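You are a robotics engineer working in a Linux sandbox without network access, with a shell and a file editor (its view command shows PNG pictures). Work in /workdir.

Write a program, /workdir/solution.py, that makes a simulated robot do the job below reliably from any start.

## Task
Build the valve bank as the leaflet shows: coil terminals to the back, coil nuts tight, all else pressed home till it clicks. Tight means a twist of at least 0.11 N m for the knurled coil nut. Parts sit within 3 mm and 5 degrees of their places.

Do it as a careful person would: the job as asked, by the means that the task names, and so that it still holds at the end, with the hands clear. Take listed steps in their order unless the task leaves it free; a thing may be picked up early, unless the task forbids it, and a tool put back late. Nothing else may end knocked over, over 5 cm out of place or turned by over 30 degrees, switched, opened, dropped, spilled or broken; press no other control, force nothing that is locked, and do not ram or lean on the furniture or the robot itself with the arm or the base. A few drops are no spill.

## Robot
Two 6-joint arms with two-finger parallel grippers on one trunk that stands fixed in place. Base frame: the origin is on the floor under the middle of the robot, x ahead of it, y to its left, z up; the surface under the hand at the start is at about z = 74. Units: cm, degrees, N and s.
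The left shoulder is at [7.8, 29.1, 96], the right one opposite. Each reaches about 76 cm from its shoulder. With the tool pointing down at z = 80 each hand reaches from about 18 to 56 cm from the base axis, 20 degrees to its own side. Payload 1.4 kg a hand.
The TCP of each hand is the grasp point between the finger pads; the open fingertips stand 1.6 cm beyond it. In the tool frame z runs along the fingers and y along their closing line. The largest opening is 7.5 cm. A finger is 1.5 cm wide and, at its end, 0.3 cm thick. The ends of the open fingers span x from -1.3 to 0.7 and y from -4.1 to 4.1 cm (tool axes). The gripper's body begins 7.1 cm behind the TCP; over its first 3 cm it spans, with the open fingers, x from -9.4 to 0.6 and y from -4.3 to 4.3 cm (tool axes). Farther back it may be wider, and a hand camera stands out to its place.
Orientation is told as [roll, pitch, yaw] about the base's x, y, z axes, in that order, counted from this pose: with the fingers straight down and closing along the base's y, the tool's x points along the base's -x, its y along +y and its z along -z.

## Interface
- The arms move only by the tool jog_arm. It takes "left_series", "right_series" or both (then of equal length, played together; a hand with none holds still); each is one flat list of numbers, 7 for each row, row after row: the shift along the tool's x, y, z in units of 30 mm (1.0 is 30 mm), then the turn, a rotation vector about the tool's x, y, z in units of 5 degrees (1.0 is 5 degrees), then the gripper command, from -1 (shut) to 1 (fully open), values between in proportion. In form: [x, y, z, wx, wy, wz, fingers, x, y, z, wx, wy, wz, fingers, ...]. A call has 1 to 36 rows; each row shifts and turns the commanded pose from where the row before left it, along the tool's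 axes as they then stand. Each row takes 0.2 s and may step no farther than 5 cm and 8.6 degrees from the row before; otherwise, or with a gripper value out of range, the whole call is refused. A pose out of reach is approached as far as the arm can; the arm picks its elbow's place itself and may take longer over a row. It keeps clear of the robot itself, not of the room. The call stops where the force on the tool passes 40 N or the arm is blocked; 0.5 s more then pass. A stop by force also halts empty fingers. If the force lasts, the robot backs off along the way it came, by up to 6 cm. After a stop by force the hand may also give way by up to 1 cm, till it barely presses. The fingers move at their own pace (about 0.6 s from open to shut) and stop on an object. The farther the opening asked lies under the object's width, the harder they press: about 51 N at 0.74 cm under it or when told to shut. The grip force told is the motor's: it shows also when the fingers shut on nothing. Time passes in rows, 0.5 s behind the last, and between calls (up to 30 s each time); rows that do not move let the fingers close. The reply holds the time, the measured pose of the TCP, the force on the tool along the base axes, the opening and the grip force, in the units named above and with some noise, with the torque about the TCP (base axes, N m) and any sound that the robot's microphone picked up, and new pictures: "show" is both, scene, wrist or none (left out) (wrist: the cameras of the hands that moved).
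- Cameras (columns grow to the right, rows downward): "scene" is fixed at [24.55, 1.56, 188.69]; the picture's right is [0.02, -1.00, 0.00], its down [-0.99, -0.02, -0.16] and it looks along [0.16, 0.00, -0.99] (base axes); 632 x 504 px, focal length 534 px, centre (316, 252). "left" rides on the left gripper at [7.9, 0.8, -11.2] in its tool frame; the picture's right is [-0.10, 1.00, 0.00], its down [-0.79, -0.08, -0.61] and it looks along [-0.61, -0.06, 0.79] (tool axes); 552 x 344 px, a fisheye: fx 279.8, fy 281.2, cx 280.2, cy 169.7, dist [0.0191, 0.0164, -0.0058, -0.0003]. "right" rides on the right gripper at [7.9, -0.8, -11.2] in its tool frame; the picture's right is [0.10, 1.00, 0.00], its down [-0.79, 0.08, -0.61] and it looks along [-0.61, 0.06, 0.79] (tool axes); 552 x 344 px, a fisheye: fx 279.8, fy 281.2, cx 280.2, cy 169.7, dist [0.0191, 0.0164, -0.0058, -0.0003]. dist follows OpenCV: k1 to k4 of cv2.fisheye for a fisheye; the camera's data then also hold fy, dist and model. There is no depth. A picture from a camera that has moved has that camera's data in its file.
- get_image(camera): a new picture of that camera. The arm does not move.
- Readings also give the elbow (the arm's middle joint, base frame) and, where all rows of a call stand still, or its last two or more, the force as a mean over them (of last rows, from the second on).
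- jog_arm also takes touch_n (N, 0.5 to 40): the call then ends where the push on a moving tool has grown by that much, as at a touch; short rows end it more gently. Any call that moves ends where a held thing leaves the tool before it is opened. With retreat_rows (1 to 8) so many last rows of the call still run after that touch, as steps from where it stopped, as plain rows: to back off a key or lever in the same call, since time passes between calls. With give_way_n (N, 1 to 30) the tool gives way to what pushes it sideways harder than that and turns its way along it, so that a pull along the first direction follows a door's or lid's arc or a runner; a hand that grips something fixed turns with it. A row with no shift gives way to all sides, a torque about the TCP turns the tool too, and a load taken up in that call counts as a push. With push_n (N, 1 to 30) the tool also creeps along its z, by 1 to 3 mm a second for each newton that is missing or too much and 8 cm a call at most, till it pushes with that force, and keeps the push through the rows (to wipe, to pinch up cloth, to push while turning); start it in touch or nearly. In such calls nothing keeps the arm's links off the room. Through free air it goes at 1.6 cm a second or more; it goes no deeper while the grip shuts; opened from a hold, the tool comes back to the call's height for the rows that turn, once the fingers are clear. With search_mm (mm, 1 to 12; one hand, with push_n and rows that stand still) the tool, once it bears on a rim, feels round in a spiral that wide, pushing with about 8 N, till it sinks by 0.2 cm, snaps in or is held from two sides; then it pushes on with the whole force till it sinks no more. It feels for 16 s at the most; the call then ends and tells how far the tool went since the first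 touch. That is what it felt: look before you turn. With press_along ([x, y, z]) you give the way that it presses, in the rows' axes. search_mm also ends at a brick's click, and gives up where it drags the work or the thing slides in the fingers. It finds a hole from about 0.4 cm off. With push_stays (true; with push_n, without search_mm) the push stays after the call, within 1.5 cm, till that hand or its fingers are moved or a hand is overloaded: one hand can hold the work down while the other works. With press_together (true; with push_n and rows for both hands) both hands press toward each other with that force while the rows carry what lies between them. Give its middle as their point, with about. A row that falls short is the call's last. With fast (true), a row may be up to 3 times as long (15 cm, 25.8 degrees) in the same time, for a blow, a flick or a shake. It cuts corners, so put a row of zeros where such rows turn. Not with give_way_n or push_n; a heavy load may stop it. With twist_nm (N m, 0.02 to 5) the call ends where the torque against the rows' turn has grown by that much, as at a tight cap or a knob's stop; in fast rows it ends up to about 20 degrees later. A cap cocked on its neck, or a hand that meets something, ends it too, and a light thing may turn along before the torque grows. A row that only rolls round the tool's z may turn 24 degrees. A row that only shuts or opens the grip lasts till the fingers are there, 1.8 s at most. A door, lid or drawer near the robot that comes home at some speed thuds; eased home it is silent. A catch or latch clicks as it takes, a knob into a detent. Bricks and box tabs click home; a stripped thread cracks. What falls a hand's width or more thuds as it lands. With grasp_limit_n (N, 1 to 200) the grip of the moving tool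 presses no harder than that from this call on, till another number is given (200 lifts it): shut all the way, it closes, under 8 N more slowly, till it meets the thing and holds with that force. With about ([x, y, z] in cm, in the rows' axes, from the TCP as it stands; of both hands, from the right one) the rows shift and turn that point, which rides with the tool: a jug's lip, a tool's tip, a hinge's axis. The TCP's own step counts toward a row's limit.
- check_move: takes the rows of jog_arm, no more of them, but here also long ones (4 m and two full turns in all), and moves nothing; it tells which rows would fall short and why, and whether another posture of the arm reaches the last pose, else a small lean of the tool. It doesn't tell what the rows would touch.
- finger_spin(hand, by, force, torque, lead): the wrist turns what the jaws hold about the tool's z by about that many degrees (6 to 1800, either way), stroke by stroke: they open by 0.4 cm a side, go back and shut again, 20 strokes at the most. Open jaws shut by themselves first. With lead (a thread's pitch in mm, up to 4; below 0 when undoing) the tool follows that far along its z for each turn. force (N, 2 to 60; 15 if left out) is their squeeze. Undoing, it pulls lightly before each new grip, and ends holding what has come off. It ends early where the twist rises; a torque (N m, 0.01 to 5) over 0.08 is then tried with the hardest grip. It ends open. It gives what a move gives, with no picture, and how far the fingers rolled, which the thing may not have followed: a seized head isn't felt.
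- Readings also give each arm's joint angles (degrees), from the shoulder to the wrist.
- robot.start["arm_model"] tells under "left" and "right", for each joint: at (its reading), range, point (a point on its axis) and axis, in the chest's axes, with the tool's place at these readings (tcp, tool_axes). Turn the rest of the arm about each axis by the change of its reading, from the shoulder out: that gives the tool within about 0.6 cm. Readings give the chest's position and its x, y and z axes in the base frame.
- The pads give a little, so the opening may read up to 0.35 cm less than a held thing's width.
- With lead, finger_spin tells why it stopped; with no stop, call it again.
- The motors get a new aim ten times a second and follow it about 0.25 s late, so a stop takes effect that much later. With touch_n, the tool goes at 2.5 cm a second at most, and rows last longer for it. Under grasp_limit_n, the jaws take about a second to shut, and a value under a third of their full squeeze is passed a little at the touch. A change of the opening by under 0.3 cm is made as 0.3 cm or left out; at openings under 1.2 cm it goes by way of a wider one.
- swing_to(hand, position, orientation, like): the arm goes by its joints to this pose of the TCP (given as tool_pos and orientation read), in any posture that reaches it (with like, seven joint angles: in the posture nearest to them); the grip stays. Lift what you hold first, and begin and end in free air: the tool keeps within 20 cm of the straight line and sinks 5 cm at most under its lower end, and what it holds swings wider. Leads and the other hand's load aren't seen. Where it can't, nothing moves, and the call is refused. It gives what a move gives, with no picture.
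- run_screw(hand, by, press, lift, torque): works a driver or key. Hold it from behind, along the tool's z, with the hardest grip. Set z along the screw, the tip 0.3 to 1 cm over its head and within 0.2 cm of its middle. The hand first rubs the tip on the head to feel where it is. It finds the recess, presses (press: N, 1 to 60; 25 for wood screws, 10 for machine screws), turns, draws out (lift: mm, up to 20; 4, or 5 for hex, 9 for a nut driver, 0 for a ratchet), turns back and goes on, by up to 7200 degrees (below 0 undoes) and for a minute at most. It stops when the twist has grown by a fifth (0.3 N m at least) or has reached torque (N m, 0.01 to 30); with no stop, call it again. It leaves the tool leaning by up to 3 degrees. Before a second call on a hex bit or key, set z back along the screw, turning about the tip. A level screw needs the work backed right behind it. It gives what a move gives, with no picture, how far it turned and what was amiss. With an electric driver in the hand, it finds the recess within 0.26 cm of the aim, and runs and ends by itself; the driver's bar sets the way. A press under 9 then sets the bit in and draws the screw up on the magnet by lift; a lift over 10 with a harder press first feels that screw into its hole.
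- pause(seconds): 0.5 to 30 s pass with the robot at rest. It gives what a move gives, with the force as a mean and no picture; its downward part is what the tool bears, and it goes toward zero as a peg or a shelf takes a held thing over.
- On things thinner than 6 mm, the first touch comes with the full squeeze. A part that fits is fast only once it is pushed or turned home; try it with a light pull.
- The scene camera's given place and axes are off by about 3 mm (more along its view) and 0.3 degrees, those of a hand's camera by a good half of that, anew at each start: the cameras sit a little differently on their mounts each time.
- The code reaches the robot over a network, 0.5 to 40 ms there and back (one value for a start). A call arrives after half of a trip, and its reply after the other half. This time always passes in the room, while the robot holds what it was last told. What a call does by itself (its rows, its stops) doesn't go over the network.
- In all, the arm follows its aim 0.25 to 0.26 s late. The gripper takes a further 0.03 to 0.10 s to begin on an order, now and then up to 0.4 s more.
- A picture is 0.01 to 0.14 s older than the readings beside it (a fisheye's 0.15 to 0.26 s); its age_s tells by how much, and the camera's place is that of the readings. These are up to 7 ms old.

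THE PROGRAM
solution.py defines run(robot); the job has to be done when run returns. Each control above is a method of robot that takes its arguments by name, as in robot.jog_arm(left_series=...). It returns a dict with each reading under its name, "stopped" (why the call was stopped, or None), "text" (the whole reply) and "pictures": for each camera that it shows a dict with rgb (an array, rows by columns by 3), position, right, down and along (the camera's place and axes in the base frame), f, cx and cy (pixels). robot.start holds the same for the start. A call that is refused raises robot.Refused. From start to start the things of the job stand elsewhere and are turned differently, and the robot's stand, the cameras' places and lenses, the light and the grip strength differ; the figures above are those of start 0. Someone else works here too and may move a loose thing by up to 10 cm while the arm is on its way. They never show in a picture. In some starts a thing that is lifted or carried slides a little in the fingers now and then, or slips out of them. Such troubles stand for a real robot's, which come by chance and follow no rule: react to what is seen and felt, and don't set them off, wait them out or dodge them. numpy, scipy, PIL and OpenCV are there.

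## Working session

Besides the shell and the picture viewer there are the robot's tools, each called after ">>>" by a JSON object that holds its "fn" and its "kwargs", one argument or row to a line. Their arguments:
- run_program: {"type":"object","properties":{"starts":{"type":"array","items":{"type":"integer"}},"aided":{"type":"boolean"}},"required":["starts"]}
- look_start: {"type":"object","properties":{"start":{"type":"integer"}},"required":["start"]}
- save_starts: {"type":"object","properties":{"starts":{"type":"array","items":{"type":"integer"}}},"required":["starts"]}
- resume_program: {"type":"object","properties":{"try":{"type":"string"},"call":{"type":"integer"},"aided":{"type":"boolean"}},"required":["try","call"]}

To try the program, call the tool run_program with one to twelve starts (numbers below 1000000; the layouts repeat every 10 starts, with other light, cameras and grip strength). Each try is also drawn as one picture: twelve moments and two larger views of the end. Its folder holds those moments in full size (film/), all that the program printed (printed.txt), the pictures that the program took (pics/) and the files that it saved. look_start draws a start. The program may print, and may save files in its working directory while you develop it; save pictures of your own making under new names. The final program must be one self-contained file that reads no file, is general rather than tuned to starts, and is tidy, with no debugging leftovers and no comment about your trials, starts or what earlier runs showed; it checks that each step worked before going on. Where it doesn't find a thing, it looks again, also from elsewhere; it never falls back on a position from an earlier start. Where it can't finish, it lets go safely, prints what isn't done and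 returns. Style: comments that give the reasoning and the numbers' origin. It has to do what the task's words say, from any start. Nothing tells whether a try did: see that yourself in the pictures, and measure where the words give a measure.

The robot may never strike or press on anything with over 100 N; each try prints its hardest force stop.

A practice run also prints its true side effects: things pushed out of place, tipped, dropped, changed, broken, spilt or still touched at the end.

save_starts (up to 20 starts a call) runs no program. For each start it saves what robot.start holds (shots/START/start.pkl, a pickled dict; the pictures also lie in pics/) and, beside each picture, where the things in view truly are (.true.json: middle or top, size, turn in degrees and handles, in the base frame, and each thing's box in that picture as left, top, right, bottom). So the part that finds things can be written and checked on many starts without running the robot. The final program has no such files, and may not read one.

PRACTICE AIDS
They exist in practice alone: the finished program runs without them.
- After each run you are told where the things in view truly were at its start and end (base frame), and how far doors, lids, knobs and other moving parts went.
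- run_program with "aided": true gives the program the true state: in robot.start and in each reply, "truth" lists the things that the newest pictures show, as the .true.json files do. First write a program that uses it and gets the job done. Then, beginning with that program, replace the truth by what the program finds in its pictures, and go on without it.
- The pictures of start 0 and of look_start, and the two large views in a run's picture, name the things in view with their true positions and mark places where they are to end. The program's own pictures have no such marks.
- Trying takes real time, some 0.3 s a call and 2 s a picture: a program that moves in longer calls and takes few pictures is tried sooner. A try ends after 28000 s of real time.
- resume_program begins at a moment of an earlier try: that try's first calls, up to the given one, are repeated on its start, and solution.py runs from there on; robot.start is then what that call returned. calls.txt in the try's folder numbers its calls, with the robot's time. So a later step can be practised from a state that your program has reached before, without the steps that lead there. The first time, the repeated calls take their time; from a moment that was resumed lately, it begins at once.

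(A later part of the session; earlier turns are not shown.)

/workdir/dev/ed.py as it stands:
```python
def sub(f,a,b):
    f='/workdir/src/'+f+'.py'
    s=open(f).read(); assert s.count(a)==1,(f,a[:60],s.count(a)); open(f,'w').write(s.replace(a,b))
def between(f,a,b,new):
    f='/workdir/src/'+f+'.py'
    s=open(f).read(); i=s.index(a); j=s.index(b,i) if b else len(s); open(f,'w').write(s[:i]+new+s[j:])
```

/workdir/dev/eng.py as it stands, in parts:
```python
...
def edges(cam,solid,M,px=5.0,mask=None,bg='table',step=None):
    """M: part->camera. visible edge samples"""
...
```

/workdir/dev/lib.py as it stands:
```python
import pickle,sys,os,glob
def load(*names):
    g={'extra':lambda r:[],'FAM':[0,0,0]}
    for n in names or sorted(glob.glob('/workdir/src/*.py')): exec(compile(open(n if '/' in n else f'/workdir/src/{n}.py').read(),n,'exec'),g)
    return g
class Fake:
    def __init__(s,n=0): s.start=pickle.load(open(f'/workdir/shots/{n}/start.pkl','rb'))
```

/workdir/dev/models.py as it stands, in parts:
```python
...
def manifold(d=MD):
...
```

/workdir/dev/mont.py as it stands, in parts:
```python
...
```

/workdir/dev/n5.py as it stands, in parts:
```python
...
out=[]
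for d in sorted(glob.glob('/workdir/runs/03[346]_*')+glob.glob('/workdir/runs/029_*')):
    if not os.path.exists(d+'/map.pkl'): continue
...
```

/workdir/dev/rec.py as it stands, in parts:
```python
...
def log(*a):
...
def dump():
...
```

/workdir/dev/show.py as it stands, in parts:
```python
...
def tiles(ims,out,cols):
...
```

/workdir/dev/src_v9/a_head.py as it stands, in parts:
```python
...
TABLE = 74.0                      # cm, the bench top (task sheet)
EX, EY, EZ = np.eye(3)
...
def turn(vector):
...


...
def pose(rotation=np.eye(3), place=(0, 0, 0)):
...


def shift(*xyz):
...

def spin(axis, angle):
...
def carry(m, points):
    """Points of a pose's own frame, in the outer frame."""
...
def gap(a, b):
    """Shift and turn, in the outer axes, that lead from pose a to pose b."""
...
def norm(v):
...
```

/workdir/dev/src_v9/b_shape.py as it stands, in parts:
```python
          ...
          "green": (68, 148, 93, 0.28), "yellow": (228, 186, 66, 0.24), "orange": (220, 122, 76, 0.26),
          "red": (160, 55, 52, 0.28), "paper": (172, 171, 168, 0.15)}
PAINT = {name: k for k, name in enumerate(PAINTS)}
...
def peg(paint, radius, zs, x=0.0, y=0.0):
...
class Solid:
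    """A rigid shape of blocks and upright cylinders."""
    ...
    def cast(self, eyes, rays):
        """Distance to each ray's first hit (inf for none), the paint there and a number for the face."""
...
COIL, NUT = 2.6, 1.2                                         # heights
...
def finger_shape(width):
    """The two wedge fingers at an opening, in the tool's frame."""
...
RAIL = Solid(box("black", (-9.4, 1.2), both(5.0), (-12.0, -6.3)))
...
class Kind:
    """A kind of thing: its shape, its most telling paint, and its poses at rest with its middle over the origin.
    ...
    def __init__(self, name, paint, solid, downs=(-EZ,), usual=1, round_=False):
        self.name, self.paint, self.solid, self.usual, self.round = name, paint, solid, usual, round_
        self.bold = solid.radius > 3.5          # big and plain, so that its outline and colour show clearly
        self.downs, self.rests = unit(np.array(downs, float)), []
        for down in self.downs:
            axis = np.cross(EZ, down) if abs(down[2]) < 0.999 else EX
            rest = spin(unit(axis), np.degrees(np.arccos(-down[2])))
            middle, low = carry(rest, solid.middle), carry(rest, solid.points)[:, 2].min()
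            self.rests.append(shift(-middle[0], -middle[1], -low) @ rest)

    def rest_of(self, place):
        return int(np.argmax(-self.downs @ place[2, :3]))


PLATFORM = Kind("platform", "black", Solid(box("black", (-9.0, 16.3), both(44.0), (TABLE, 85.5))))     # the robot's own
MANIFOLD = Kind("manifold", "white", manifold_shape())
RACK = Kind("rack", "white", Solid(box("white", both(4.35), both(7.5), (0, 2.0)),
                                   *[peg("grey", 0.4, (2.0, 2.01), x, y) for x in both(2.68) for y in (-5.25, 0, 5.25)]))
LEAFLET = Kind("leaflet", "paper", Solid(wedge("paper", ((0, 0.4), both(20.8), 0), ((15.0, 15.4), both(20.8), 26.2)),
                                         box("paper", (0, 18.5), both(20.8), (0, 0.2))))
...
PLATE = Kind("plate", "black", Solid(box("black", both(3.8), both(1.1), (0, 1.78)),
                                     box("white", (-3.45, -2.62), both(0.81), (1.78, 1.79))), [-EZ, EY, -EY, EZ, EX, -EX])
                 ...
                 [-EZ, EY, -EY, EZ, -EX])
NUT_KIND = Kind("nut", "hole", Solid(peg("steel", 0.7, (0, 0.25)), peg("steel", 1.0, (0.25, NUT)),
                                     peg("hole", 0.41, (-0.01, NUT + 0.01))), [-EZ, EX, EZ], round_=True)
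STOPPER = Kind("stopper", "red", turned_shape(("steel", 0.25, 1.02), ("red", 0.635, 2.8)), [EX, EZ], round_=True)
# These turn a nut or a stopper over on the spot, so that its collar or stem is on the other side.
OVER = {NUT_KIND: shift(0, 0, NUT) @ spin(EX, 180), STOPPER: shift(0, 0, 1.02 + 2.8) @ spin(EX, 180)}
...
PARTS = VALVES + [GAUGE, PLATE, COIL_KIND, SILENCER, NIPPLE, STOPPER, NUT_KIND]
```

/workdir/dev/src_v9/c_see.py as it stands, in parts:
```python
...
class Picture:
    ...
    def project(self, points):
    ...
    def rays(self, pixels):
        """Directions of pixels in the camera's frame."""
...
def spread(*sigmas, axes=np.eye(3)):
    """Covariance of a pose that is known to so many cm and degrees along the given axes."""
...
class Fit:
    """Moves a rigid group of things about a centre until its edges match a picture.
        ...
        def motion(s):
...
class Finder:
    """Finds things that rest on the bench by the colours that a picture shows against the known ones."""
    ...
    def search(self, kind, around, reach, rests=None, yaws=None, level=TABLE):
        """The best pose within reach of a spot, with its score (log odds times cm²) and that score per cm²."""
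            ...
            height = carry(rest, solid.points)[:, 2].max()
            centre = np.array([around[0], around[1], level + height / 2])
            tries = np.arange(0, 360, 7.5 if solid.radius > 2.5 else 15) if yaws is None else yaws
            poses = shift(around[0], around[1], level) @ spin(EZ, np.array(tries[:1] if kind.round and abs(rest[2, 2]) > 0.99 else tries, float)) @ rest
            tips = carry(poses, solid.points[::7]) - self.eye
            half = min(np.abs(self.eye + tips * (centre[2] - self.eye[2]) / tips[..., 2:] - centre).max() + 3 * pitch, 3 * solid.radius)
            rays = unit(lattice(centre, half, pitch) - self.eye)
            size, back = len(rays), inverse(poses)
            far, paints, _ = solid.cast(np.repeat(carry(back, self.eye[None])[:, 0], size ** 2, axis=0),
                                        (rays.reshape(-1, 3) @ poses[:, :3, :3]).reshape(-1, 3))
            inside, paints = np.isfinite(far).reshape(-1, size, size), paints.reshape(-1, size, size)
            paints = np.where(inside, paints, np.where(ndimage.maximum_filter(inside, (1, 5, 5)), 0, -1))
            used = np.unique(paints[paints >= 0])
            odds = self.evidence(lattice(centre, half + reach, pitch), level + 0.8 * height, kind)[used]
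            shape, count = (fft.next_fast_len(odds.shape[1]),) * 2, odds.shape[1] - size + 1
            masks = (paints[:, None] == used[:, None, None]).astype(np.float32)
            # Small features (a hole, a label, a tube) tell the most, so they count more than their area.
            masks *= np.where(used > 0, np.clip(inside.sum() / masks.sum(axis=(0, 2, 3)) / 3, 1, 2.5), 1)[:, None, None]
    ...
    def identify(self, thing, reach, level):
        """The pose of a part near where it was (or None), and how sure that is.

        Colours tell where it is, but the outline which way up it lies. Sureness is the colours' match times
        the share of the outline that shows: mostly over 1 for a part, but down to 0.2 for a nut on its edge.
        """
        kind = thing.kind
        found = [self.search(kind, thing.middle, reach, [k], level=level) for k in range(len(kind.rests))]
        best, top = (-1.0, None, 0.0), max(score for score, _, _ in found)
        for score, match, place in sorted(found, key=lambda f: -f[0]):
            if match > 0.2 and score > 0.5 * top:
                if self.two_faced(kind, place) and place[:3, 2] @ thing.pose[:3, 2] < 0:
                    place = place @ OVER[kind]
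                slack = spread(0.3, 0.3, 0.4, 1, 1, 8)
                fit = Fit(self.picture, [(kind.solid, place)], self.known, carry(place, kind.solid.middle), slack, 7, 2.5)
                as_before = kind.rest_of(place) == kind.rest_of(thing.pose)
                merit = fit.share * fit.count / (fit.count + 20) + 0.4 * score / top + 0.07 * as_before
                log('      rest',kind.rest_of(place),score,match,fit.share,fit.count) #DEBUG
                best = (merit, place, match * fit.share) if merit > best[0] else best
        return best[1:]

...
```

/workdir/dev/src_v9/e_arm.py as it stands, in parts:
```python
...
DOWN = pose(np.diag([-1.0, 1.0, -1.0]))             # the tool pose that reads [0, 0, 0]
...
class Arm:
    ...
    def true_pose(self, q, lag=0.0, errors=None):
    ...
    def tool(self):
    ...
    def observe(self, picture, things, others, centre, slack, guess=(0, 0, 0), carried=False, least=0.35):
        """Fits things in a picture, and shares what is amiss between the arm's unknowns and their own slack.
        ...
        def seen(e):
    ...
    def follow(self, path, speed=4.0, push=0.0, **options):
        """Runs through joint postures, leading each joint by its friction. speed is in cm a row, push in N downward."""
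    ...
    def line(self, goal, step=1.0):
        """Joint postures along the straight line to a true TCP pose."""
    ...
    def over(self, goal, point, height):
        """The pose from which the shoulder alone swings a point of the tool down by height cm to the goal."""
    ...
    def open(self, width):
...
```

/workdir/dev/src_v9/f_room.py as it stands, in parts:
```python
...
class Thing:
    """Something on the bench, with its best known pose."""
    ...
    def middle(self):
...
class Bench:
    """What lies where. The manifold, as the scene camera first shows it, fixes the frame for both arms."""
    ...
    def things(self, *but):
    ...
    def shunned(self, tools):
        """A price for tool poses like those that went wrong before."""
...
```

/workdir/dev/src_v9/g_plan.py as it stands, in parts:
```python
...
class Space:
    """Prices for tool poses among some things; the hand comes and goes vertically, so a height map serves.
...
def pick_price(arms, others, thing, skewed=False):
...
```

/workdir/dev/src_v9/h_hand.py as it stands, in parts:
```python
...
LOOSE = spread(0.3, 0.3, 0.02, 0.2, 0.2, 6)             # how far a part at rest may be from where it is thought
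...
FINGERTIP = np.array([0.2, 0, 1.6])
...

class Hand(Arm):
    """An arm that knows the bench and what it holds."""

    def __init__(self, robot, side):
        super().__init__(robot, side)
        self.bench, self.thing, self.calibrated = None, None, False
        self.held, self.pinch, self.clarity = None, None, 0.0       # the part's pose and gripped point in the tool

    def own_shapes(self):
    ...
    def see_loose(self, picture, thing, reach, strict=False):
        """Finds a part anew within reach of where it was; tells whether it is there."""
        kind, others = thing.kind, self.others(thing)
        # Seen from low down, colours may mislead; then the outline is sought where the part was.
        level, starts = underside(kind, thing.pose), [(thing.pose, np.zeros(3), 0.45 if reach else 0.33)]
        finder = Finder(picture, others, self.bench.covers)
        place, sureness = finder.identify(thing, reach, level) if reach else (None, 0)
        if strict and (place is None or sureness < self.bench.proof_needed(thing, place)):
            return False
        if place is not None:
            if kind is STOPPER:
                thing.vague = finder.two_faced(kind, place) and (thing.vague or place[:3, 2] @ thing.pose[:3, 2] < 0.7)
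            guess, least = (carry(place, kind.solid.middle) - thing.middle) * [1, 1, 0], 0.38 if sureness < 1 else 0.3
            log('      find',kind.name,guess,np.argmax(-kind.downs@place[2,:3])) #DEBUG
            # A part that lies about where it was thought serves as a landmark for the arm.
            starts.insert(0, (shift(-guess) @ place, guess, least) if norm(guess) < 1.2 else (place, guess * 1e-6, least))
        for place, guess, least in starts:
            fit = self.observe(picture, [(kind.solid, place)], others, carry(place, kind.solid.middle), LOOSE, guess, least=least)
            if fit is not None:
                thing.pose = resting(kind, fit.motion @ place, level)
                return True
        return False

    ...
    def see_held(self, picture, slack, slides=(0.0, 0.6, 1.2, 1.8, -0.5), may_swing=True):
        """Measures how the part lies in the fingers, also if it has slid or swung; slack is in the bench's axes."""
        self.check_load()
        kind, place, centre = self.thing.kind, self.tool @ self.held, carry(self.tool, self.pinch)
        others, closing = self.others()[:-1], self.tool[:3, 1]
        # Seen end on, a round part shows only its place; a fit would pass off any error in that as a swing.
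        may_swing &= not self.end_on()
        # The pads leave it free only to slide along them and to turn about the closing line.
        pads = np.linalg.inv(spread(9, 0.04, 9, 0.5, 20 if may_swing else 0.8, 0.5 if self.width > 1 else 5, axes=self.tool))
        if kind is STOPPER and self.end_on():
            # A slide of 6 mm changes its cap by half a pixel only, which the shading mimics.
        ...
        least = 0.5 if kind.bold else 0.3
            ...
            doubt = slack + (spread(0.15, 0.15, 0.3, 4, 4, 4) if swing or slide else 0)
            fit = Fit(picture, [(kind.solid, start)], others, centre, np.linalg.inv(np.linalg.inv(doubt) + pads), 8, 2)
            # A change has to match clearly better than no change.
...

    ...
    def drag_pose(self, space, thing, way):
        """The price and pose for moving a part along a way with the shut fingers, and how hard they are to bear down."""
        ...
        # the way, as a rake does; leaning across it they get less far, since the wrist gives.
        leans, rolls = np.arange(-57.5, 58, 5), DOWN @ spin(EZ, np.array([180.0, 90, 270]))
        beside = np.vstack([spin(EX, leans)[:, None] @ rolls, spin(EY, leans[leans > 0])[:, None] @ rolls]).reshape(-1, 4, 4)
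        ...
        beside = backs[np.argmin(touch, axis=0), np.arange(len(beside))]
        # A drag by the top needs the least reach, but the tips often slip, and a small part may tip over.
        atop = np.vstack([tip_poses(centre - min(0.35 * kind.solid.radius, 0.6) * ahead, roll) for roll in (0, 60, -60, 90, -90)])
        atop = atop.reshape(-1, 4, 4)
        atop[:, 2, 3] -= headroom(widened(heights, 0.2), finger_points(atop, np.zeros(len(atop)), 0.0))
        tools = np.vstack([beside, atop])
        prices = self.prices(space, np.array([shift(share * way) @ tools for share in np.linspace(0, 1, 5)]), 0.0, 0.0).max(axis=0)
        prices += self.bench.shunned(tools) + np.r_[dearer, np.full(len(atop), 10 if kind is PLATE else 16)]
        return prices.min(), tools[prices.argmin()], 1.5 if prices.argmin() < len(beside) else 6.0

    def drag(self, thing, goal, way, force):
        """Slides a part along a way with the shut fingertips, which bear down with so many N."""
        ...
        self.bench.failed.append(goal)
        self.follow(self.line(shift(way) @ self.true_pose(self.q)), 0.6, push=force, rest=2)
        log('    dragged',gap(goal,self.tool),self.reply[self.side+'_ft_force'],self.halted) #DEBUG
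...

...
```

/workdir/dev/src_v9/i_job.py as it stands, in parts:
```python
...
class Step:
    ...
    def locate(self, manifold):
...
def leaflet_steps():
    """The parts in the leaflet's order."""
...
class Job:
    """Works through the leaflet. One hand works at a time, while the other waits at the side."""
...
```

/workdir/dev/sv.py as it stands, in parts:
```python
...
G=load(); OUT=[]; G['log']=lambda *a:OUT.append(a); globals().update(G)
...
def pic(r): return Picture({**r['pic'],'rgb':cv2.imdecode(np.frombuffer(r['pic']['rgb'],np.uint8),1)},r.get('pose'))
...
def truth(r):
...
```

```bash
cd /workdir/dev; cat > d1.py <<'E'
# d1.py RUN lookidx x y : drag options for the thing nearest x y, with the map after stock-taking
from sv import *
G['say']=lambda *a,**k:print(*a)
def setup(run,idx):
    d=glob.glob('/workdir/runs/'+run+'*')[0]; R=pickle.load(open(d+'/rec.pkl','rb')); M=pickle.load(open(d+'/map.pkl','rb'))
    F=Fake(int(d[-1])); hands=[Hand(F,s) for s in ('left','right')]
    for h in hands:
        h.errors=[r for r in R[:idx+1] if r['side']==h.side][-1]['errors']; h.errors[24:]=0
    B=Bench(pic(R[0]),[]); K={k.name:k for k in PARTS+[MANIFOLD,RACK,LEAFLET,PLATFORM]}
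    T=[Thing(K[n],p) for n,p in M]; B.fixed=[t for t in T if t.kind not in PARTS]; B.manifold=B.fixed[0]; B.loose=[t for t in T if t.kind in PARTS]
    for h in hands: h.bench=B
    J=Job.__new__(Job); J.bench=B; J.hands=hands; J.steps=leaflet_steps(); J.cleared=[]
    for s in J.steps: s.locate(B.manifold.pose)
    return J,B,hands,R
if __name__=='__main__':
  for run,idx in (('037_start68',18),('037_start78',15),('036_start58',19)):
    J,B,hands,R=setup(run,idx)
    t=min(B.loose,key=lambda t:norm(t.middle[:2]-[70,-56])); print(run,t.kind.name,t.middle,'R',norm((t.middle-hands[1].base-hands[1].errors[15:18])[:2]),[(o.kind.name,o.middle.round(1)) for o in B.things(t) if norm(o.middle-t.middle)<22])
    st=min(B.things(t),key=lambda o:norm(o.middle-t.middle))
    for label,others in (('all',B.things(t)),('nostopper',B.things(t,st)),('bare',[])):
        sp=Space(others,TABLE); print(label,'pick',pick_price(hands,others,t),pick_price(hands,others,t,True))
        for L in (4,6,10):
            out=[]
            for a in range(105,226,15):
                way=L*spin(EZ,a)[:3,0]; p,tool,f=hands[1].drag_pose(sp,t,way)
                out.append(f"{a}:{p:.0f}{'T' if f>2 else ''}({np.degrees(np.arccos(-tool[2,2])):.0f})")
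            print('  ',L,' '.join(out))
E
time python3 d1.py
```

```text
037_start68 nut [ 69.8 -55.8  74.6] R 70.69936365191995 [('rack', array([ 53.4, -49.4,  75. ])), ('stopper', array([ 62.8, -55.6,  74.6])), ('stopper', array([ 54.2, -63.2,  74.6]))]
all pick inf inf
   4 105:17T(55) 120:17T(50) 135:17T(55) 150:17T(50) 165:17T(50) 180:17T(50) 195:17T(50) 210:17T(50) 225:17T(55)
   6 105:17T(50) 120:17T(50) 135:17T(50) 150:17T(50) 165:18T(50) 180:18T(50) 195:17T(50) 210:17T(50) 225:17T(50)
   10 105:17T(50) 120:17T(50) 135:17T(50) 150:17T(50) 165:18T(50) 180:inf(58) 195:17T(50) 210:17T(50) 225:17T(50)
nostopper pick inf inf
   4 105:17T(55) 120:17T(50) 135:17T(55) 150:17T(50) 165:17T(50) 180:17T(50) 195:17T(50) 210:17T(50) 225:17T(55)
   6 105:17T(50) 120:17T(50) 135:17T(50) 150:17T(50) 165:17T(50) 180:17T(50) 195:17T(50) 210:17T(50) 225:17T(50)
   10 105:17T(50) 120:17T(50) 135:17T(50) 150:17T(50) 165:17T(50) 180:18T(50) 195:17T(50) 210:17T(50) 225:17T(50)
bare pick inf inf
   4 105:16T(55) 120:16T(55) 135:4(58) 150:4(58) 165:4(58) 180:4(58) 195:16T(55) 210:16T(55) 225:16T(55)
   6 105:16T(55) 120:16T(55) 135:4(58) 150:4(58) 165:4(58) 180:4(58) 195:16T(55) 210:16T(55) 225:16T(55)
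   10 105:16T(55) 120:16T(55) 135:4(58) 150:4(58) 165:4(58) 180:4(58) 195:16T(55) 210:16T(55) 225:16T(55)
037_start78 nut [ 71.  -55.7  74.6] R 70.97238052415018 [('rack', array([ 54.4, -49.4,  75. ])), ('stopper', array([ 63.9, -55.5,  74.6])), ('stopper', array([ 55.2, -63.3,  74.6]))]
all pick inf inf
   4 105:17T(50) 120:17T(50) 135:17T(50) 150:17T(50) 165:10(53) 180:17T(50) 195:17T(50) 210:17T(50) 225:17T(50)
   6 105:17T(50) 120:17T(50) 135:17T(50) 150:17T(50) 165:17T(50) 180:18T(50) 195:18T(50) 210:17T(50) 225:17T(50)
   10 105:17T(50) 120:17T(50) 135:17T(50) 150:17T(50) 165:18T(50) 180:inf(58) 195:18T(50) 210:17T(50) 225:17T(50)
nostopper pick inf inf
   4 105:17T(50) 120:17T(50) 135:17T(50) 150:17T(50) 165:9(53) 180:17T(50) 195:17T(50) 210:17T(50) 225:17T(50)
   6 105:17T(50) 120:17T(50) 135:17T(50) 150:17T(50) 165:17T(50) 180:17T(50) 195:17T(50) 210:17T(50) 225:17T(50)
   10 105:17T(50) 120:17T(50) 135:17T(50) 150:17T(50) 165:17T(50) 180:18T(50) 195:17T(50) 210:17T(50) 225:17T(50)
bare pick inf inf
   4 105:16T(55) 120:16T(55) 135:5(58) 150:5(58) 165:5(58) 180:4(58) 195:16T(55) 210:16T(55) 225:16T(55)
   6 105:16T(55) 120:16T(55) 135:5(58) 150:5(58) 165:5(58) 180:4(58) 195:16T(55) 210:16T(55) 225:16T(55)
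   10 105:16T(55) 120:16T(55) 135:5(58) 150:5(58) 165:5(58) 180:4(58) 195:16T(55) 210:16T(55) 225:16T(55)
036_start58 nut [ 71.  -56.5  74.6] R 70.92860321853034 [('rack', array([ 54.4, -50.1,  75. ])), ('stopper', array([ 63.8, -56.3,  74.6])), ('stopper', array([ 55.3, -63.9,  74.6]))]
all pick inf inf
   4 105:17T(50) 120:17T(50) 135:17T(50) 150:17T(50) 165:9(53) 180:17T(50) 195:17T(50) 210:17T(50) 225:17T(50)
   6 105:17T(50) 120:17T(50) 135:17T(50) 150:17T(50) 165:17T(50) 180:18T(50) 195:18T(50) 210:17T(50) 225:17T(50)
   10 105:17T(50) 120:17T(50) 135:17T(50) 150:17T(50) 165:18T(50) 180:inf(58) 195:18T(50) 210:17T(50) 225:17T(50)
nostopper pick inf inf
   4 105:17T(50) 120:17T(50) 135:17T(50) 150:17T(50) 165:9(53) 180:17T(50) 195:17T(50) 210:17T(50) 225:17T(50)
   6 105:17T(50) 120:17T(50) 135:17T(50) 150:17T(50) 165:17T(50) 180:17T(50) 195:17T(50) 210:17T(50) 225:17T(50)
   10 105:17T(50) 120:17T(50) 135:17T(50) 150:17T(50) 165:17T(50) 180:18T(50) 195:17T(50) 210:17T(50) 225:17T(50)
bare pick inf inf
   4 105:16T(55) 120:16T(55) 135:5(58) 150:5(58) 165:5(58) 180:4(58) 195:16T(55) 210:16T(55) 225:16T(55)
   6 105:16T(55) 120:16T(55) 135:5(58) 150:5(58) 165:5(58) 180:4(58) 195:16T(55) 210:16T(55) 225:16T(55)
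   10 105:16T(55) 120:16T(55) 135:5(58) 150:5(58) 165:5(58) 180:4(58) 195:16T(55) 210:16T(55) 225:16T(55)
real	0m31.041s
user	0m30.648s
sys	0m0.457s
```

```bash
cd /workdir; PYTHONPATH=dev python3 - <<'E'
from ed import *
sub('h_hand','''class Hand(Arm):''','''def raked(tools, way, share=1.0):
    """Tool poses after a share of a drag. On the way they straighten up by some 12 degrees, which lifts the gripper's body."""
    tips, rise = carry(tools, FINGERTIP[None])[..., 0, :], np.cross(EZ, tools[..., :3, 2]) * min(2.5 * norm(way), 15)
    return pose(turn(share * rise), tips + share * way) @ shift(-tips) @ tools


class Hand(Arm):''')
sub('h_hand','''        leans, rolls = np.arange(-57.5, 58, 5), DOWN''','''        leans, rolls = np.r_[-57.5:45:5, 45:58:2.5], DOWN''')
sub('h_hand','''        # A drag by the top needs the least reach, but the tips often slip, and a small part may tip over.
''','''        # A drag by the top needs the least reach, but the tips often slip off, and a small part mostly tips over.
''')
sub('h_hand','''        tools = np.vstack([beside, atop])
        prices = self.prices(space, np.array([shift(share * way) @ tools for share in np.linspace(0, 1, 5)]), 0.0, 0.0).max(axis=0)
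        prices += self.bench.shunned(tools) + np.r_[dearer, np.full(len(atop), 10 if kind is PLATE else 16)]
''','''        tools = np.vstack([beside, atop])
        prices = self.prices(space, np.array([raked(tools, way, share) for share in np.linspace(0, 1, 5)]), 0.0, 0.0).max(axis=0)
        prices += self.bench.shunned(tools) + np.r_[dearer, np.full(len(atop), 12 if kind is PLATE else 16 if kind.bold else 26)]
''')
sub('h_hand','''self.follow(self.line(shift(way) @ self.true_pose(self.q)), 0.6, push=force, rest=2)''','''self.follow(self.line(raked(self.true_pose(self.q), way)), 0.6, push=force, rest=2)''')
E
cd dev; time python3 d1.py | grep -A3 "^all\|^0"
```

```text
037_start68 nut [ 69.8 -55.8  74.6] R 70.69936365191995 [('rack', array([ 53.4, -49.4,  75. ])), ('stopper', array([ 62.8, -55.6,  74.6])), ('stopper', array([ 54.2, -63.2,  74.6]))]
all pick inf inf
   4 105:26T(60) 120:27T(50) 135:13(50) 150:6(53) 165:6(53) 180:5(53) 195:27T(55) 210:27T(55) 225:27T(55)
   6 105:26T(60) 120:27T(50) 135:13(50) 150:8(53) 165:6(53) 180:5(53) 195:27T(55) 210:27T(50) 225:27T(55)
   10 105:27T(55) 120:27T(50) 135:13(50) 150:7(53) 165:7(53) 180:33T(55) 195:27T(55) 210:27T(50) 225:27T(50)
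--
037_start78 nut [ 71.  -55.7  74.6] R 70.97238052415018 [('rack', array([ 54.4, -49.4,  75. ])), ('stopper', array([ 63.9, -55.5,  74.6])), ('stopper', array([ 55.2, -63.3,  74.6]))]
all pick inf inf
   4 105:26T(60) 120:26T(60) 135:19(50) 150:7(53) 165:8(55) 180:6(53) 195:27T(55) 210:27T(50) 225:27T(55)
   6 105:26T(60) 120:27T(50) 135:19(50) 150:8(53) 165:8(55) 180:6(53) 195:27T(55) 210:27T(50) 225:27T(55)
   10 105:26T(60) 120:27T(50) 135:19(50) 150:7(53) 165:8(55) 180:inf(58) 195:27T(50) 210:27T(50) 225:27T(50)
--
036_start58 nut [ 71.  -56.5  74.6] R 70.92860321853034 [('rack', array([ 54.4, -50.1,  75. ])), ('stopper', array([ 63.8, -56.3,  74.6])), ('stopper', array([ 55.3, -63.9,  74.6]))]
all pick inf inf
   4 105:27T(50) 120:27T(50) 135:18(50) 150:6(53) 165:8(55) 180:6(53) 195:27T(50) 210:27T(50) 225:27T(55)
   6 105:27T(50) 120:27T(50) 135:18(50) 150:8(53) 165:8(55) 180:6(53) 195:27T(55) 210:27T(50) 225:27T(55)
   10 105:27T(50) 120:27T(50) 135:18(50) 150:7(53) 165:27T(50) 180:inf(58) 195:27T(50) 210:27T(50) 225:27T(50)
real	0m31.909s
user	0m31.613s
sys	0m0.452s
```

```bash
cd /workdir/dev; cat > n7.py <<'E'
import glob,re,numpy as np
rows=[];col=[]
for d in sorted(glob.glob('/workdir/runs/03[67]_*')):
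    L=open(d+'/log.txt').read().split('\n'); lean=None
    for i,l in enumerate(L):
        if l.startswith('   pick nut'): lean=float(re.search(r'lean (\S+)',l)[1])
        if re.match(r'    look \d+ pick nut',l):
            r={}
            for m in L[i+1:i+6]:
                if m.startswith('      rest'): w=m.split(); r[int(w[1])]=(float(w[2]),float(w[4]))
                if m.startswith('    look'): break
            if 0 in r: rows.append((lean,r[0][1],r.get(2,(0,0))[1],r.get(2,(0,0))[0]/0.7/r[0][0],d[-11:]+':'+l.split()[1]))
        if l.startswith('      collar'): w=l.split(); col.append((lean,float(w[1]),float(w[2]),d[-11:]))
for r in sorted(rows,key=lambda r:r[1]-r[2])[:25]: print(*[round(x,2) if isinstance(x,float) else x for x in r])
print(len(rows),np.percentile([r[1]-r[2] for r in rows],[10,25,50,75]))
for r in sorted(col,key=lambda r:r[1]-r[2])[:22]: print(*r)
print(len(col),np.percentile([r[1]-r[2] for r in col],[10,25,50,75]))
E
python3 n7.py; python3 zoom.py 4 4 037_start68:166:282:175:45 037_start68:168:282:140:40 037_start68:170:282:175:45 037_start68:171:282:175:45 037_start68:173:282:175:45 037_start68:174:282:175:45 037_start68:175:282:140:40 037_start68:176:282:140:40 037_start68:124:282:175:45 037_start68:125:282:175:45 037_start68:126:282:140:40  037_start68:127:282:140:40 plain; grep -n "look.*pick nut" ../runs/037_start68/log.txt | head -8
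```

```text
40.0 0.36 0.64 1.09 037_start68:166
10.0 0.58 0.67 1.01 037_start68:173
50.0 0.46 0.55 1.1 037_start68:170
20.0 0.3 0.31 0.92 037_start62:161
10.0 0.32 0.28 0.95 036_start59:154
30.0 0.41 0.33 0.81 036_start51:152
40.0 0.5 0.42 0.94 036_start53:180
20.0 0.41 0.32 0.9 036_start52:113
30.0 0.37 0.27 0.87 037_start61:168
20.0 0.4 0.28 0.92 036_start54:151
40.0 0.53 0.41 0.89 036_start50:100
30.0 0.54 0.39 0.96 036_start54:129
40.0 0.5 0.35 0.88 037_start60:100
40.0 0.5 0.33 0.92 037_start63:184
10.0 0.48 0.31 0.93 037_start67:171
30.0 0.73 0.55 0.93 036_start55:140
40.0 0.55 0.37 0.93 037_start64:177
30.0 0.58 0.39 0.95 037_start64:137
40.0 0.58 0.38 0.93 036_start54:170
30.0 0.67 0.47 0.93 037_start65:162
40.0 0.59 0.38 0.98 036_start53:108
10.0 0.69 0.48 0.98 037_start69:134
10.0 0.54 0.33 0.96 036_start56:123
10.0 0.66 0.45 0.97 036_start56:163
20.0 0.55 0.34 0.95 036_start59:133
87 [0.112 0.21  0.24  0.32 ]
10.0 0.51 0.53 037_start68
30.0 0.0 0.0 036_start51
40.0 0.43 0.33 036_start50
40.0 0.64 0.49 037_start68
10.0 0.64 0.45 037_start78
10.0 0.77 0.55 037_start67
20.0 0.74 0.49 037_start67
10.0 0.79 0.53 036_start59
40.0 0.53 0.26 037_start60
20.0 0.72 0.44 036_start52
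20.0 0.6 0.32 036_start52
30.0 0.61 0.33 037_start61
10.0 0.72 0.44 037_start69
10.0 0.75 0.47 037_start69
30.0 0.59 0.3 037_start69
10.0 0.68 0.39 036_start56
20.0 0.78 0.49 037_start62
30.0 0.63 0.33 036_start54
30.0 0.5 0.2 037_start61
10.0 0.76 0.46 037_start68
20.0 0.54 0.24 036_start52
30.0 0.61 0.3 036_start51
85 [0.274 0.31  0.37  0.43 ]
1146:    look 126 pick nut 1599.4
1154:    look 127 pick nut 1603.7
1163:    look 128 pick nut 1611.1
1334:    look 147 pick nut 1945.8
1342:    look 148 pick nut 1949.9
1351:    look 149 pick nut 1957.5
1517:    look 166 pick nut 2246.3
1523:    look 167 pick nut 2251.6
```

View /workdir/v/m.png

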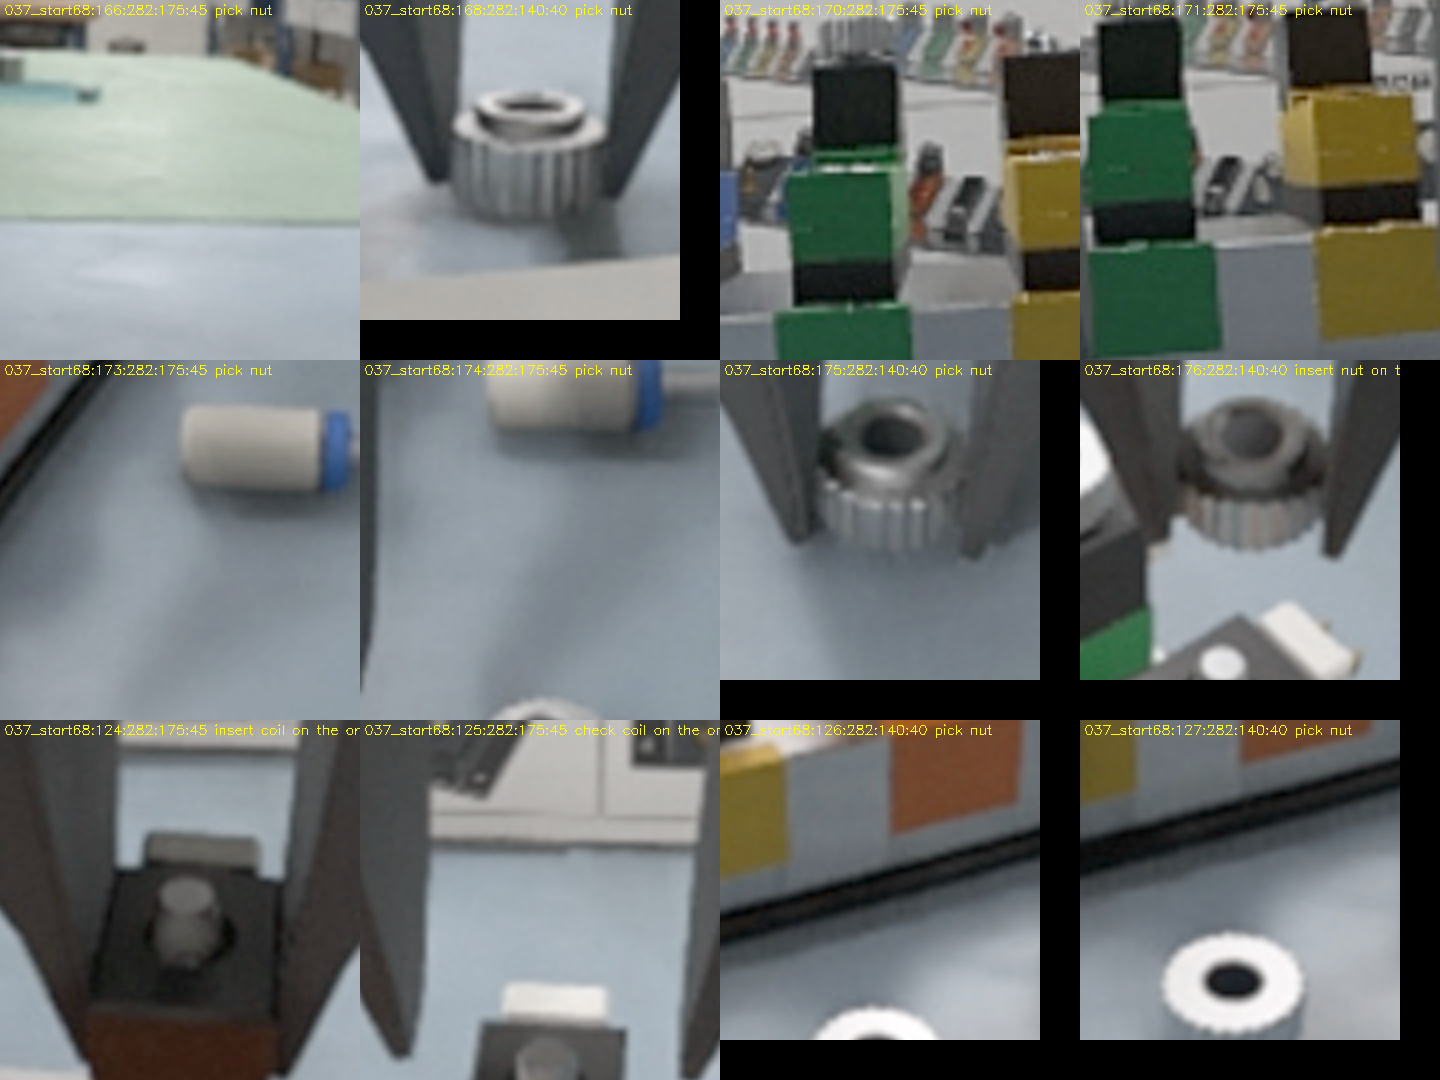

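```bash
cd /workdir/dev; cat > n8.py <<'E'
from sv import *
d=glob.glob('/workdir/runs/037_start68')[0]; R=pickle.load(open(d+'/rec.pkl','rb'))
def shape(r,h,R_=1.0): return Solid(peg("steel", r, (0, h)), peg("steel", R_, (h, NUT)), peg("hole", 0.41, (-0.01, NUT + 0.01)))
for i,flip in ((168,0),(169,0),(175,1),(176,1),(177,1),(128,0),(149,0)):
    r=R[i]; P=pic(r); held=r['held']@(OVER[NUT_KIND] if flip else np.eye(4)); tool=r['tool']
    oth=[(finger_shape(r['width']),tool),(RAIL,tool)]; out=[]
    for rad,h in ((0.7,0.25),(0.7,0.3),(0.7,0.35),(0.7,0.4),(0.65,0.3),(0.75,0.3),(0.65,0.35),(0.75,0.35)):
        f=[Fit(P,[(shape(rad,h),tool@hh)],oth,carry(tool@held,[0,0,.6]),spread(0.15, 0.04, 0.2, 0.5, 3, 0.5, axes=tool),8,2).share for hh in (held,held@OVER[NUT_KIND])]
        out.append(f'{rad}/{h}: {f[0]:.2f} {f[1]:.2f}')
    print(i,' | '.join(out))
E
python3 n8.py; cat > n9.py <<'E'
# data set of looks at an on-edge nut
from sv import *
out=[]
for d in sorted(glob.glob('/workdir/runs/03[3467]_*')+glob.glob('/workdir/runs/029_*')):
    if not os.path.exists(d+'/map.pkl') or not os.path.exists(d+'/rec.pkl'): continue
    R=pickle.load(open(d+'/rec.pkl','rb')); M=pickle.load(open(d+'/map.pkl','rb'))
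    T0_=[x for x in truth(R[0]) if 'nut' in x['name']]; N=[p for n,p in M if n=='nut']
    if not T0_: continue
    offs=[min([p[:2,3]-x['centre'][:2] for p in N],key=norm) for x in T0_]; off=np.median(offs,axis=0); seen=[]
    for i,r in enumerate(R):
        if r['side']=='scene' or 'nut' not in r['tag']: continue
        for x in truth(r):
            if 'nut' in x['name'] and 80<x['tilt']<100 and x['centre'][2]<75.3:
                c=np.array(x['centre'])+np.r_[off,0]; P=pic(r); px=P.project(c); dist=norm(c-P.pose[:3,3])
                if dist<32 and 30<px[0]<520 and 30<px[1]<310 and not any(norm(gap(r['pose'],s)/[1,1,1,4,4,4])<1.5 for s in seen):
                    seen.append(r['pose']); out.append(dict(name=d[-11:].replace('start','')+':'+str(i),p=c,yaw=x['yaw'],r={k:r[k] for k in('pic','pose','tool','width')},M=M))
pickle.dump(out,open('/tmp/edge.pkl','wb')); print(len(out),[o['name'] for o in out])
E
python3 n9.py
```

```text
168 0.7/0.25: 0.64 0.48 | 0.7/0.3: 0.59 0.49 | 0.7/0.35: 0.50 0.49 | 0.7/0.4: 0.45 0.46 | 0.65/0.3: 0.63 0.51 | 0.75/0.3: 0.53 0.49 | 0.65/0.35: 0.57 0.50 | 0.75/0.35: 0.47 0.47
169 0.7/0.25: 0.73 0.36 | 0.7/0.3: 0.78 0.43 | 0.7/0.35: 0.70 0.42 | 0.7/0.4: 0.62 0.35 | 0.65/0.3: 0.76 0.42 | 0.75/0.3: 0.75 0.53 | 0.65/0.35: 0.73 0.37 | 0.75/0.35: 0.64 0.50
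175 0.7/0.25: 0.46 0.48 | 0.7/0.3: 0.46 0.48 | 0.7/0.35: 0.43 0.47 | 0.7/0.4: 0.40 0.41 | 0.65/0.3: 0.49 0.48 | 0.75/0.3: 0.47 0.48 | 0.65/0.35: 0.48 0.47 | 0.75/0.35: 0.45 0.45
176 0.7/0.25: 0.62 0.43 | 0.7/0.3: 0.73 0.46 | 0.7/0.35: 0.72 0.65 | 0.7/0.4: 0.64 0.64 | 0.65/0.3: 0.73 0.46 | 0.75/0.3: 0.68 0.46 | 0.65/0.35: 0.74 0.64 | 0.75/0.35: 0.59 0.67
177 0.7/0.25: 0.70 0.45 | 0.7/0.3: 0.68 0.66 | 0.7/0.35: 0.58 0.59 | 0.7/0.4: 0.47 0.56 | 0.65/0.3: 0.69 0.66 | 0.75/0.3: 0.54 0.68 | 0.65/0.35: 0.63 0.60 | 0.75/0.35: 0.48 0.63
128 0.7/0.25: 0.95 0.56 | 0.7/0.3: 0.96 0.53 | 0.7/0.35: 0.96 0.52 | 0.7/0.4: 0.88 0.32 | 0.65/0.3: 0.95 0.35 | 0.75/0.3: 0.92 0.51 | 0.65/0.35: 0.96 0.32 | 0.75/0.35: 0.90 0.50
149 0.7/0.25: 0.98 0.57 | 0.7/0.3: 0.95 0.28 | 0.7/0.35: 0.94 0.26 | 0.7/0.4: 0.85 0.27 | 0.65/0.3: 0.93 0.33 | 0.75/0.3: 0.91 0.26 | 0.65/0.35: 0.93 0.31 | 0.75/0.35: 0.87 0.19
32 ['034_28:77', '034_28:270', '034_28:272', '036_58:22', '036_58:23', '036_58:24', '036_58:25', '036_58:27', '036_58:28', '036_58:32', '036_58:61', '036_58:306', '036_58:307', '036_58:678', '037_68:18', '037_78:19', '037_78:20', '037_78:21', '037_78:299', '037_78:303', '037_78:343', '037_78:433', '037_78:434', '037_78:435', '037_78:439', '037_78:442', '037_78:445', '037_78:447', '037_78:464', '037_78:481', '037_78:627', '037_78:653']
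```

```bash
cd /workdir; PYTHONPATH=dev python3 - <<'E'
from ed import *
sub('b_shape','''        self.name, self.paint, self.solid, self.usual, self.round = name, paint, solid, usual, round_
''','''        self.name, self.paint, self.solid, self.usual, self.round = name, paint, solid, usual, round_
        self.lying = solid                      # how it looks with its z axis level
''')
sub('b_shape','''        return int(np.argmax(-self.downs @ place[2, :3]))
''','''        return int(np.argmax(-self.downs @ place[2, :3]))

    def look(self, place):
        return self.lying if abs(place[2, 2]) < 0.5 else self.solid
''')
sub('b_shape','''NUT_KIND = Kind("nut", "hole", Solid(peg("steel", 0.7, (0, 0.25)), peg("steel", 1.0, (0.25, NUT)),
                                     peg("hole", 0.41, (-0.01, NUT + 0.01))), [-EZ, EX, EZ], round_=True)
''','''NUT_KIND = Kind("nut", "hole", Solid(peg("steel", 0.69, (0, 0.27)), peg("steel", 1.0, (0.27, NUT)),
                                     peg("hole", 0.41, (-0.01, NUT + 0.01))), [-EZ, EX, EZ], round_=True)
''')
sub('c_see','''            far, paints, _ = solid.cast(np.repeat(carry(back, self.eye[None])[:, 0], size ** 2, axis=0),
                                        (rays.reshape(-1, 3) @ poses[:, :3, :3]).reshape(-1, 3))''','''            far, paints, _ = kind.look(rest).cast(np.repeat(carry(back, self.eye[None])[:, 0], size ** 2, axis=0),
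                                                  (rays.reshape(-1, 3) @ poses[:, :3, :3]).reshape(-1, 3))''')
sub('c_see','''fit = Fit(self.picture, [(kind.solid, place)], self.known, carry(place, kind.solid.middle), slack, 7, 2.5)''','''fit = Fit(self.picture, [(kind.look(place), place)], self.known, carry(place, kind.solid.middle), slack, 7, 2.5)''')
sub('h_hand','''fit = self.observe(picture, [(kind.solid, place)], others, carry(place, kind.solid.middle), LOOSE, guess, least=least)''','''fit = self.observe(picture, [(kind.look(place), place)], others, carry(place, kind.solid.middle), LOOSE, guess, least=least)''')
sub('h_hand','''fit = Fit(picture, [(kind.solid, start)], others, centre,''','''fit = Fit(picture, [(kind.look(start), start)], others, centre,''')
sub('b_shape','''"red": (160, 55, 52, 0.28), "paper"''','''"red": (160, 55, 52, 0.28), "dull": (104, 116, 122, 0.2), "paper"''')
E
cd dev; cat > n10.py <<'E'
from sv import *
from show import tiles
D=pickle.load(open('/tmp/edge.pkl','rb')); K={k.name:k for k in PARTS+[MANIFOLD,RACK,LEAFLET,PLATFORM]}
def look(face,rim,bore): return Solid(peg(face,0.69,(0,0.27)),peg(face,0.97,(0.27,NUT)),peg(rim,1.0,(0.28,NUT-0.01)),peg(bore,0.41,(-0.01,NUT+0.01)))
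V={'old':NUT_KIND.solid}
for a in sys.argv[1:]: V[a]=look(*a.split(','))
for name,s in V.items():
    NUT_KIND.lying=s; ims=[]; res=[]
    for o in D:
        r=o['r']; P=pic(r); known=[(K[n].solid,p) for n,p in o['M'] if n in('manifold','rack','leaflet') or n=='stopper' and p[0,3]>60]+[(finger_shape(r['width']),r['tool']),(RAIL,r['tool'])]
        F=Finder(P,known,lambda p:(p[...,0]>18)&(p[...,0]<83)); t=Thing(NUT_KIND,shift(o['p'][0],o['p'][1],TABLE)@NUT_KIND.rests[0])
        place,sure=F.identify(t,2.0,TABLE); c=P.project(o['p']); h=24; sc=3.5
        im=cv2.resize(cv2.getRectSubPix(P.rgb[...,::-1].copy(),(2*h+1,2*h+1),(float(round(c[0])),float(round(c[1])))),None,fx=sc,fy=sc,interpolation=cv2.INTER_CUBIC); txt='none'
        if place is not None:
            f=Fit(P,[(NUT_KIND.look(place),place)],known,carry(place,[0,0,.6]),spread(0.4,0.4,0.2,0.5,0.5,6),7,2); pl=f.motion@place
            yaw=np.degrees(np.arctan2(pl[1,2],pl[0,2])); res.append((sure,f.share,NUT_KIND.rest_of(place)==1,norm((carry(pl,[0,0,.6])-o['p'])[:2])))
            txt=f"r{NUT_KIND.rest_of(place)} {sure:.2f} {f.share:.2f} y{yaw%180:.0f}"
            for q,g in zip(f.edges.pixels,f.matched) if hasattr(f,'edges') else []:
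                u,v=np.rint((q-np.round(c)+h+.5)*sc-.5).astype(int)
                if 0<u<im.shape[1] and 0<v<im.shape[0]: im[v-1:v+1,u-1:u+1]=(0,255,0) if g>0.3 else (255,0,255)
        else: res.append((0,0,0,9))
        im=np.ascontiguousarray(im[::-1,::-1]); cv2.putText(im,o['name'][1:],(2,12),0,0.4,(0,255,255),1); cv2.putText(im,txt,(2,165),0,0.4,(0,255,255),1); ims.append(im)
    res=np.array(res,float); print(f"{name:20} sure {np.percentile(res[:,0],[20,50]).round(2).tolist()} share {np.percentile(res[:,1],[20,50]).round(2).tolist()} on edge {res[:,2].sum()} ok {((res[:,1]>0.38)&(res[:,2]>0)).sum()} dist {np.median(res[:,3]):.2f}")
    tiles(ims,'/workdir/v/m.png',8)
E
python3 n10.py dull,steel,steel dull,cream,hole dull,white,steel steel,cream,steel grey,cream,steel dull,cream,steel
```

```text
old                  sure [0.11, 0.23] share [0.16, 0.24] on edge 23.0 ok 3 dist 0.40
dull,steel,steel     sure [0.4, 0.63] share [0.31, 0.46] on edge 30.0 ok 20 dist 0.58
dull,cream,hole      sure [0.0, 0.11] share [0.0, 0.26] on edge 10.0 ok 5 dist 0.63
dull,white,steel     sure [0.4, 0.74] share [0.39, 0.55] on edge 30.0 ok 26 dist 0.19
steel,cream,steel    sure [0.0, 0.0] share [0.0, 0.0] on edge 0.0 ok 0 dist 9.00
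grey,cream,steel     sure [0.0, 0.0] share [0.0, 0.0] on edge 2.0 ok 2 dist 9.00
dull,cream,steel     sure [0.29, 0.62] share [0.38, 0.54] on edge 30.0 ok 25 dist 0.24
```

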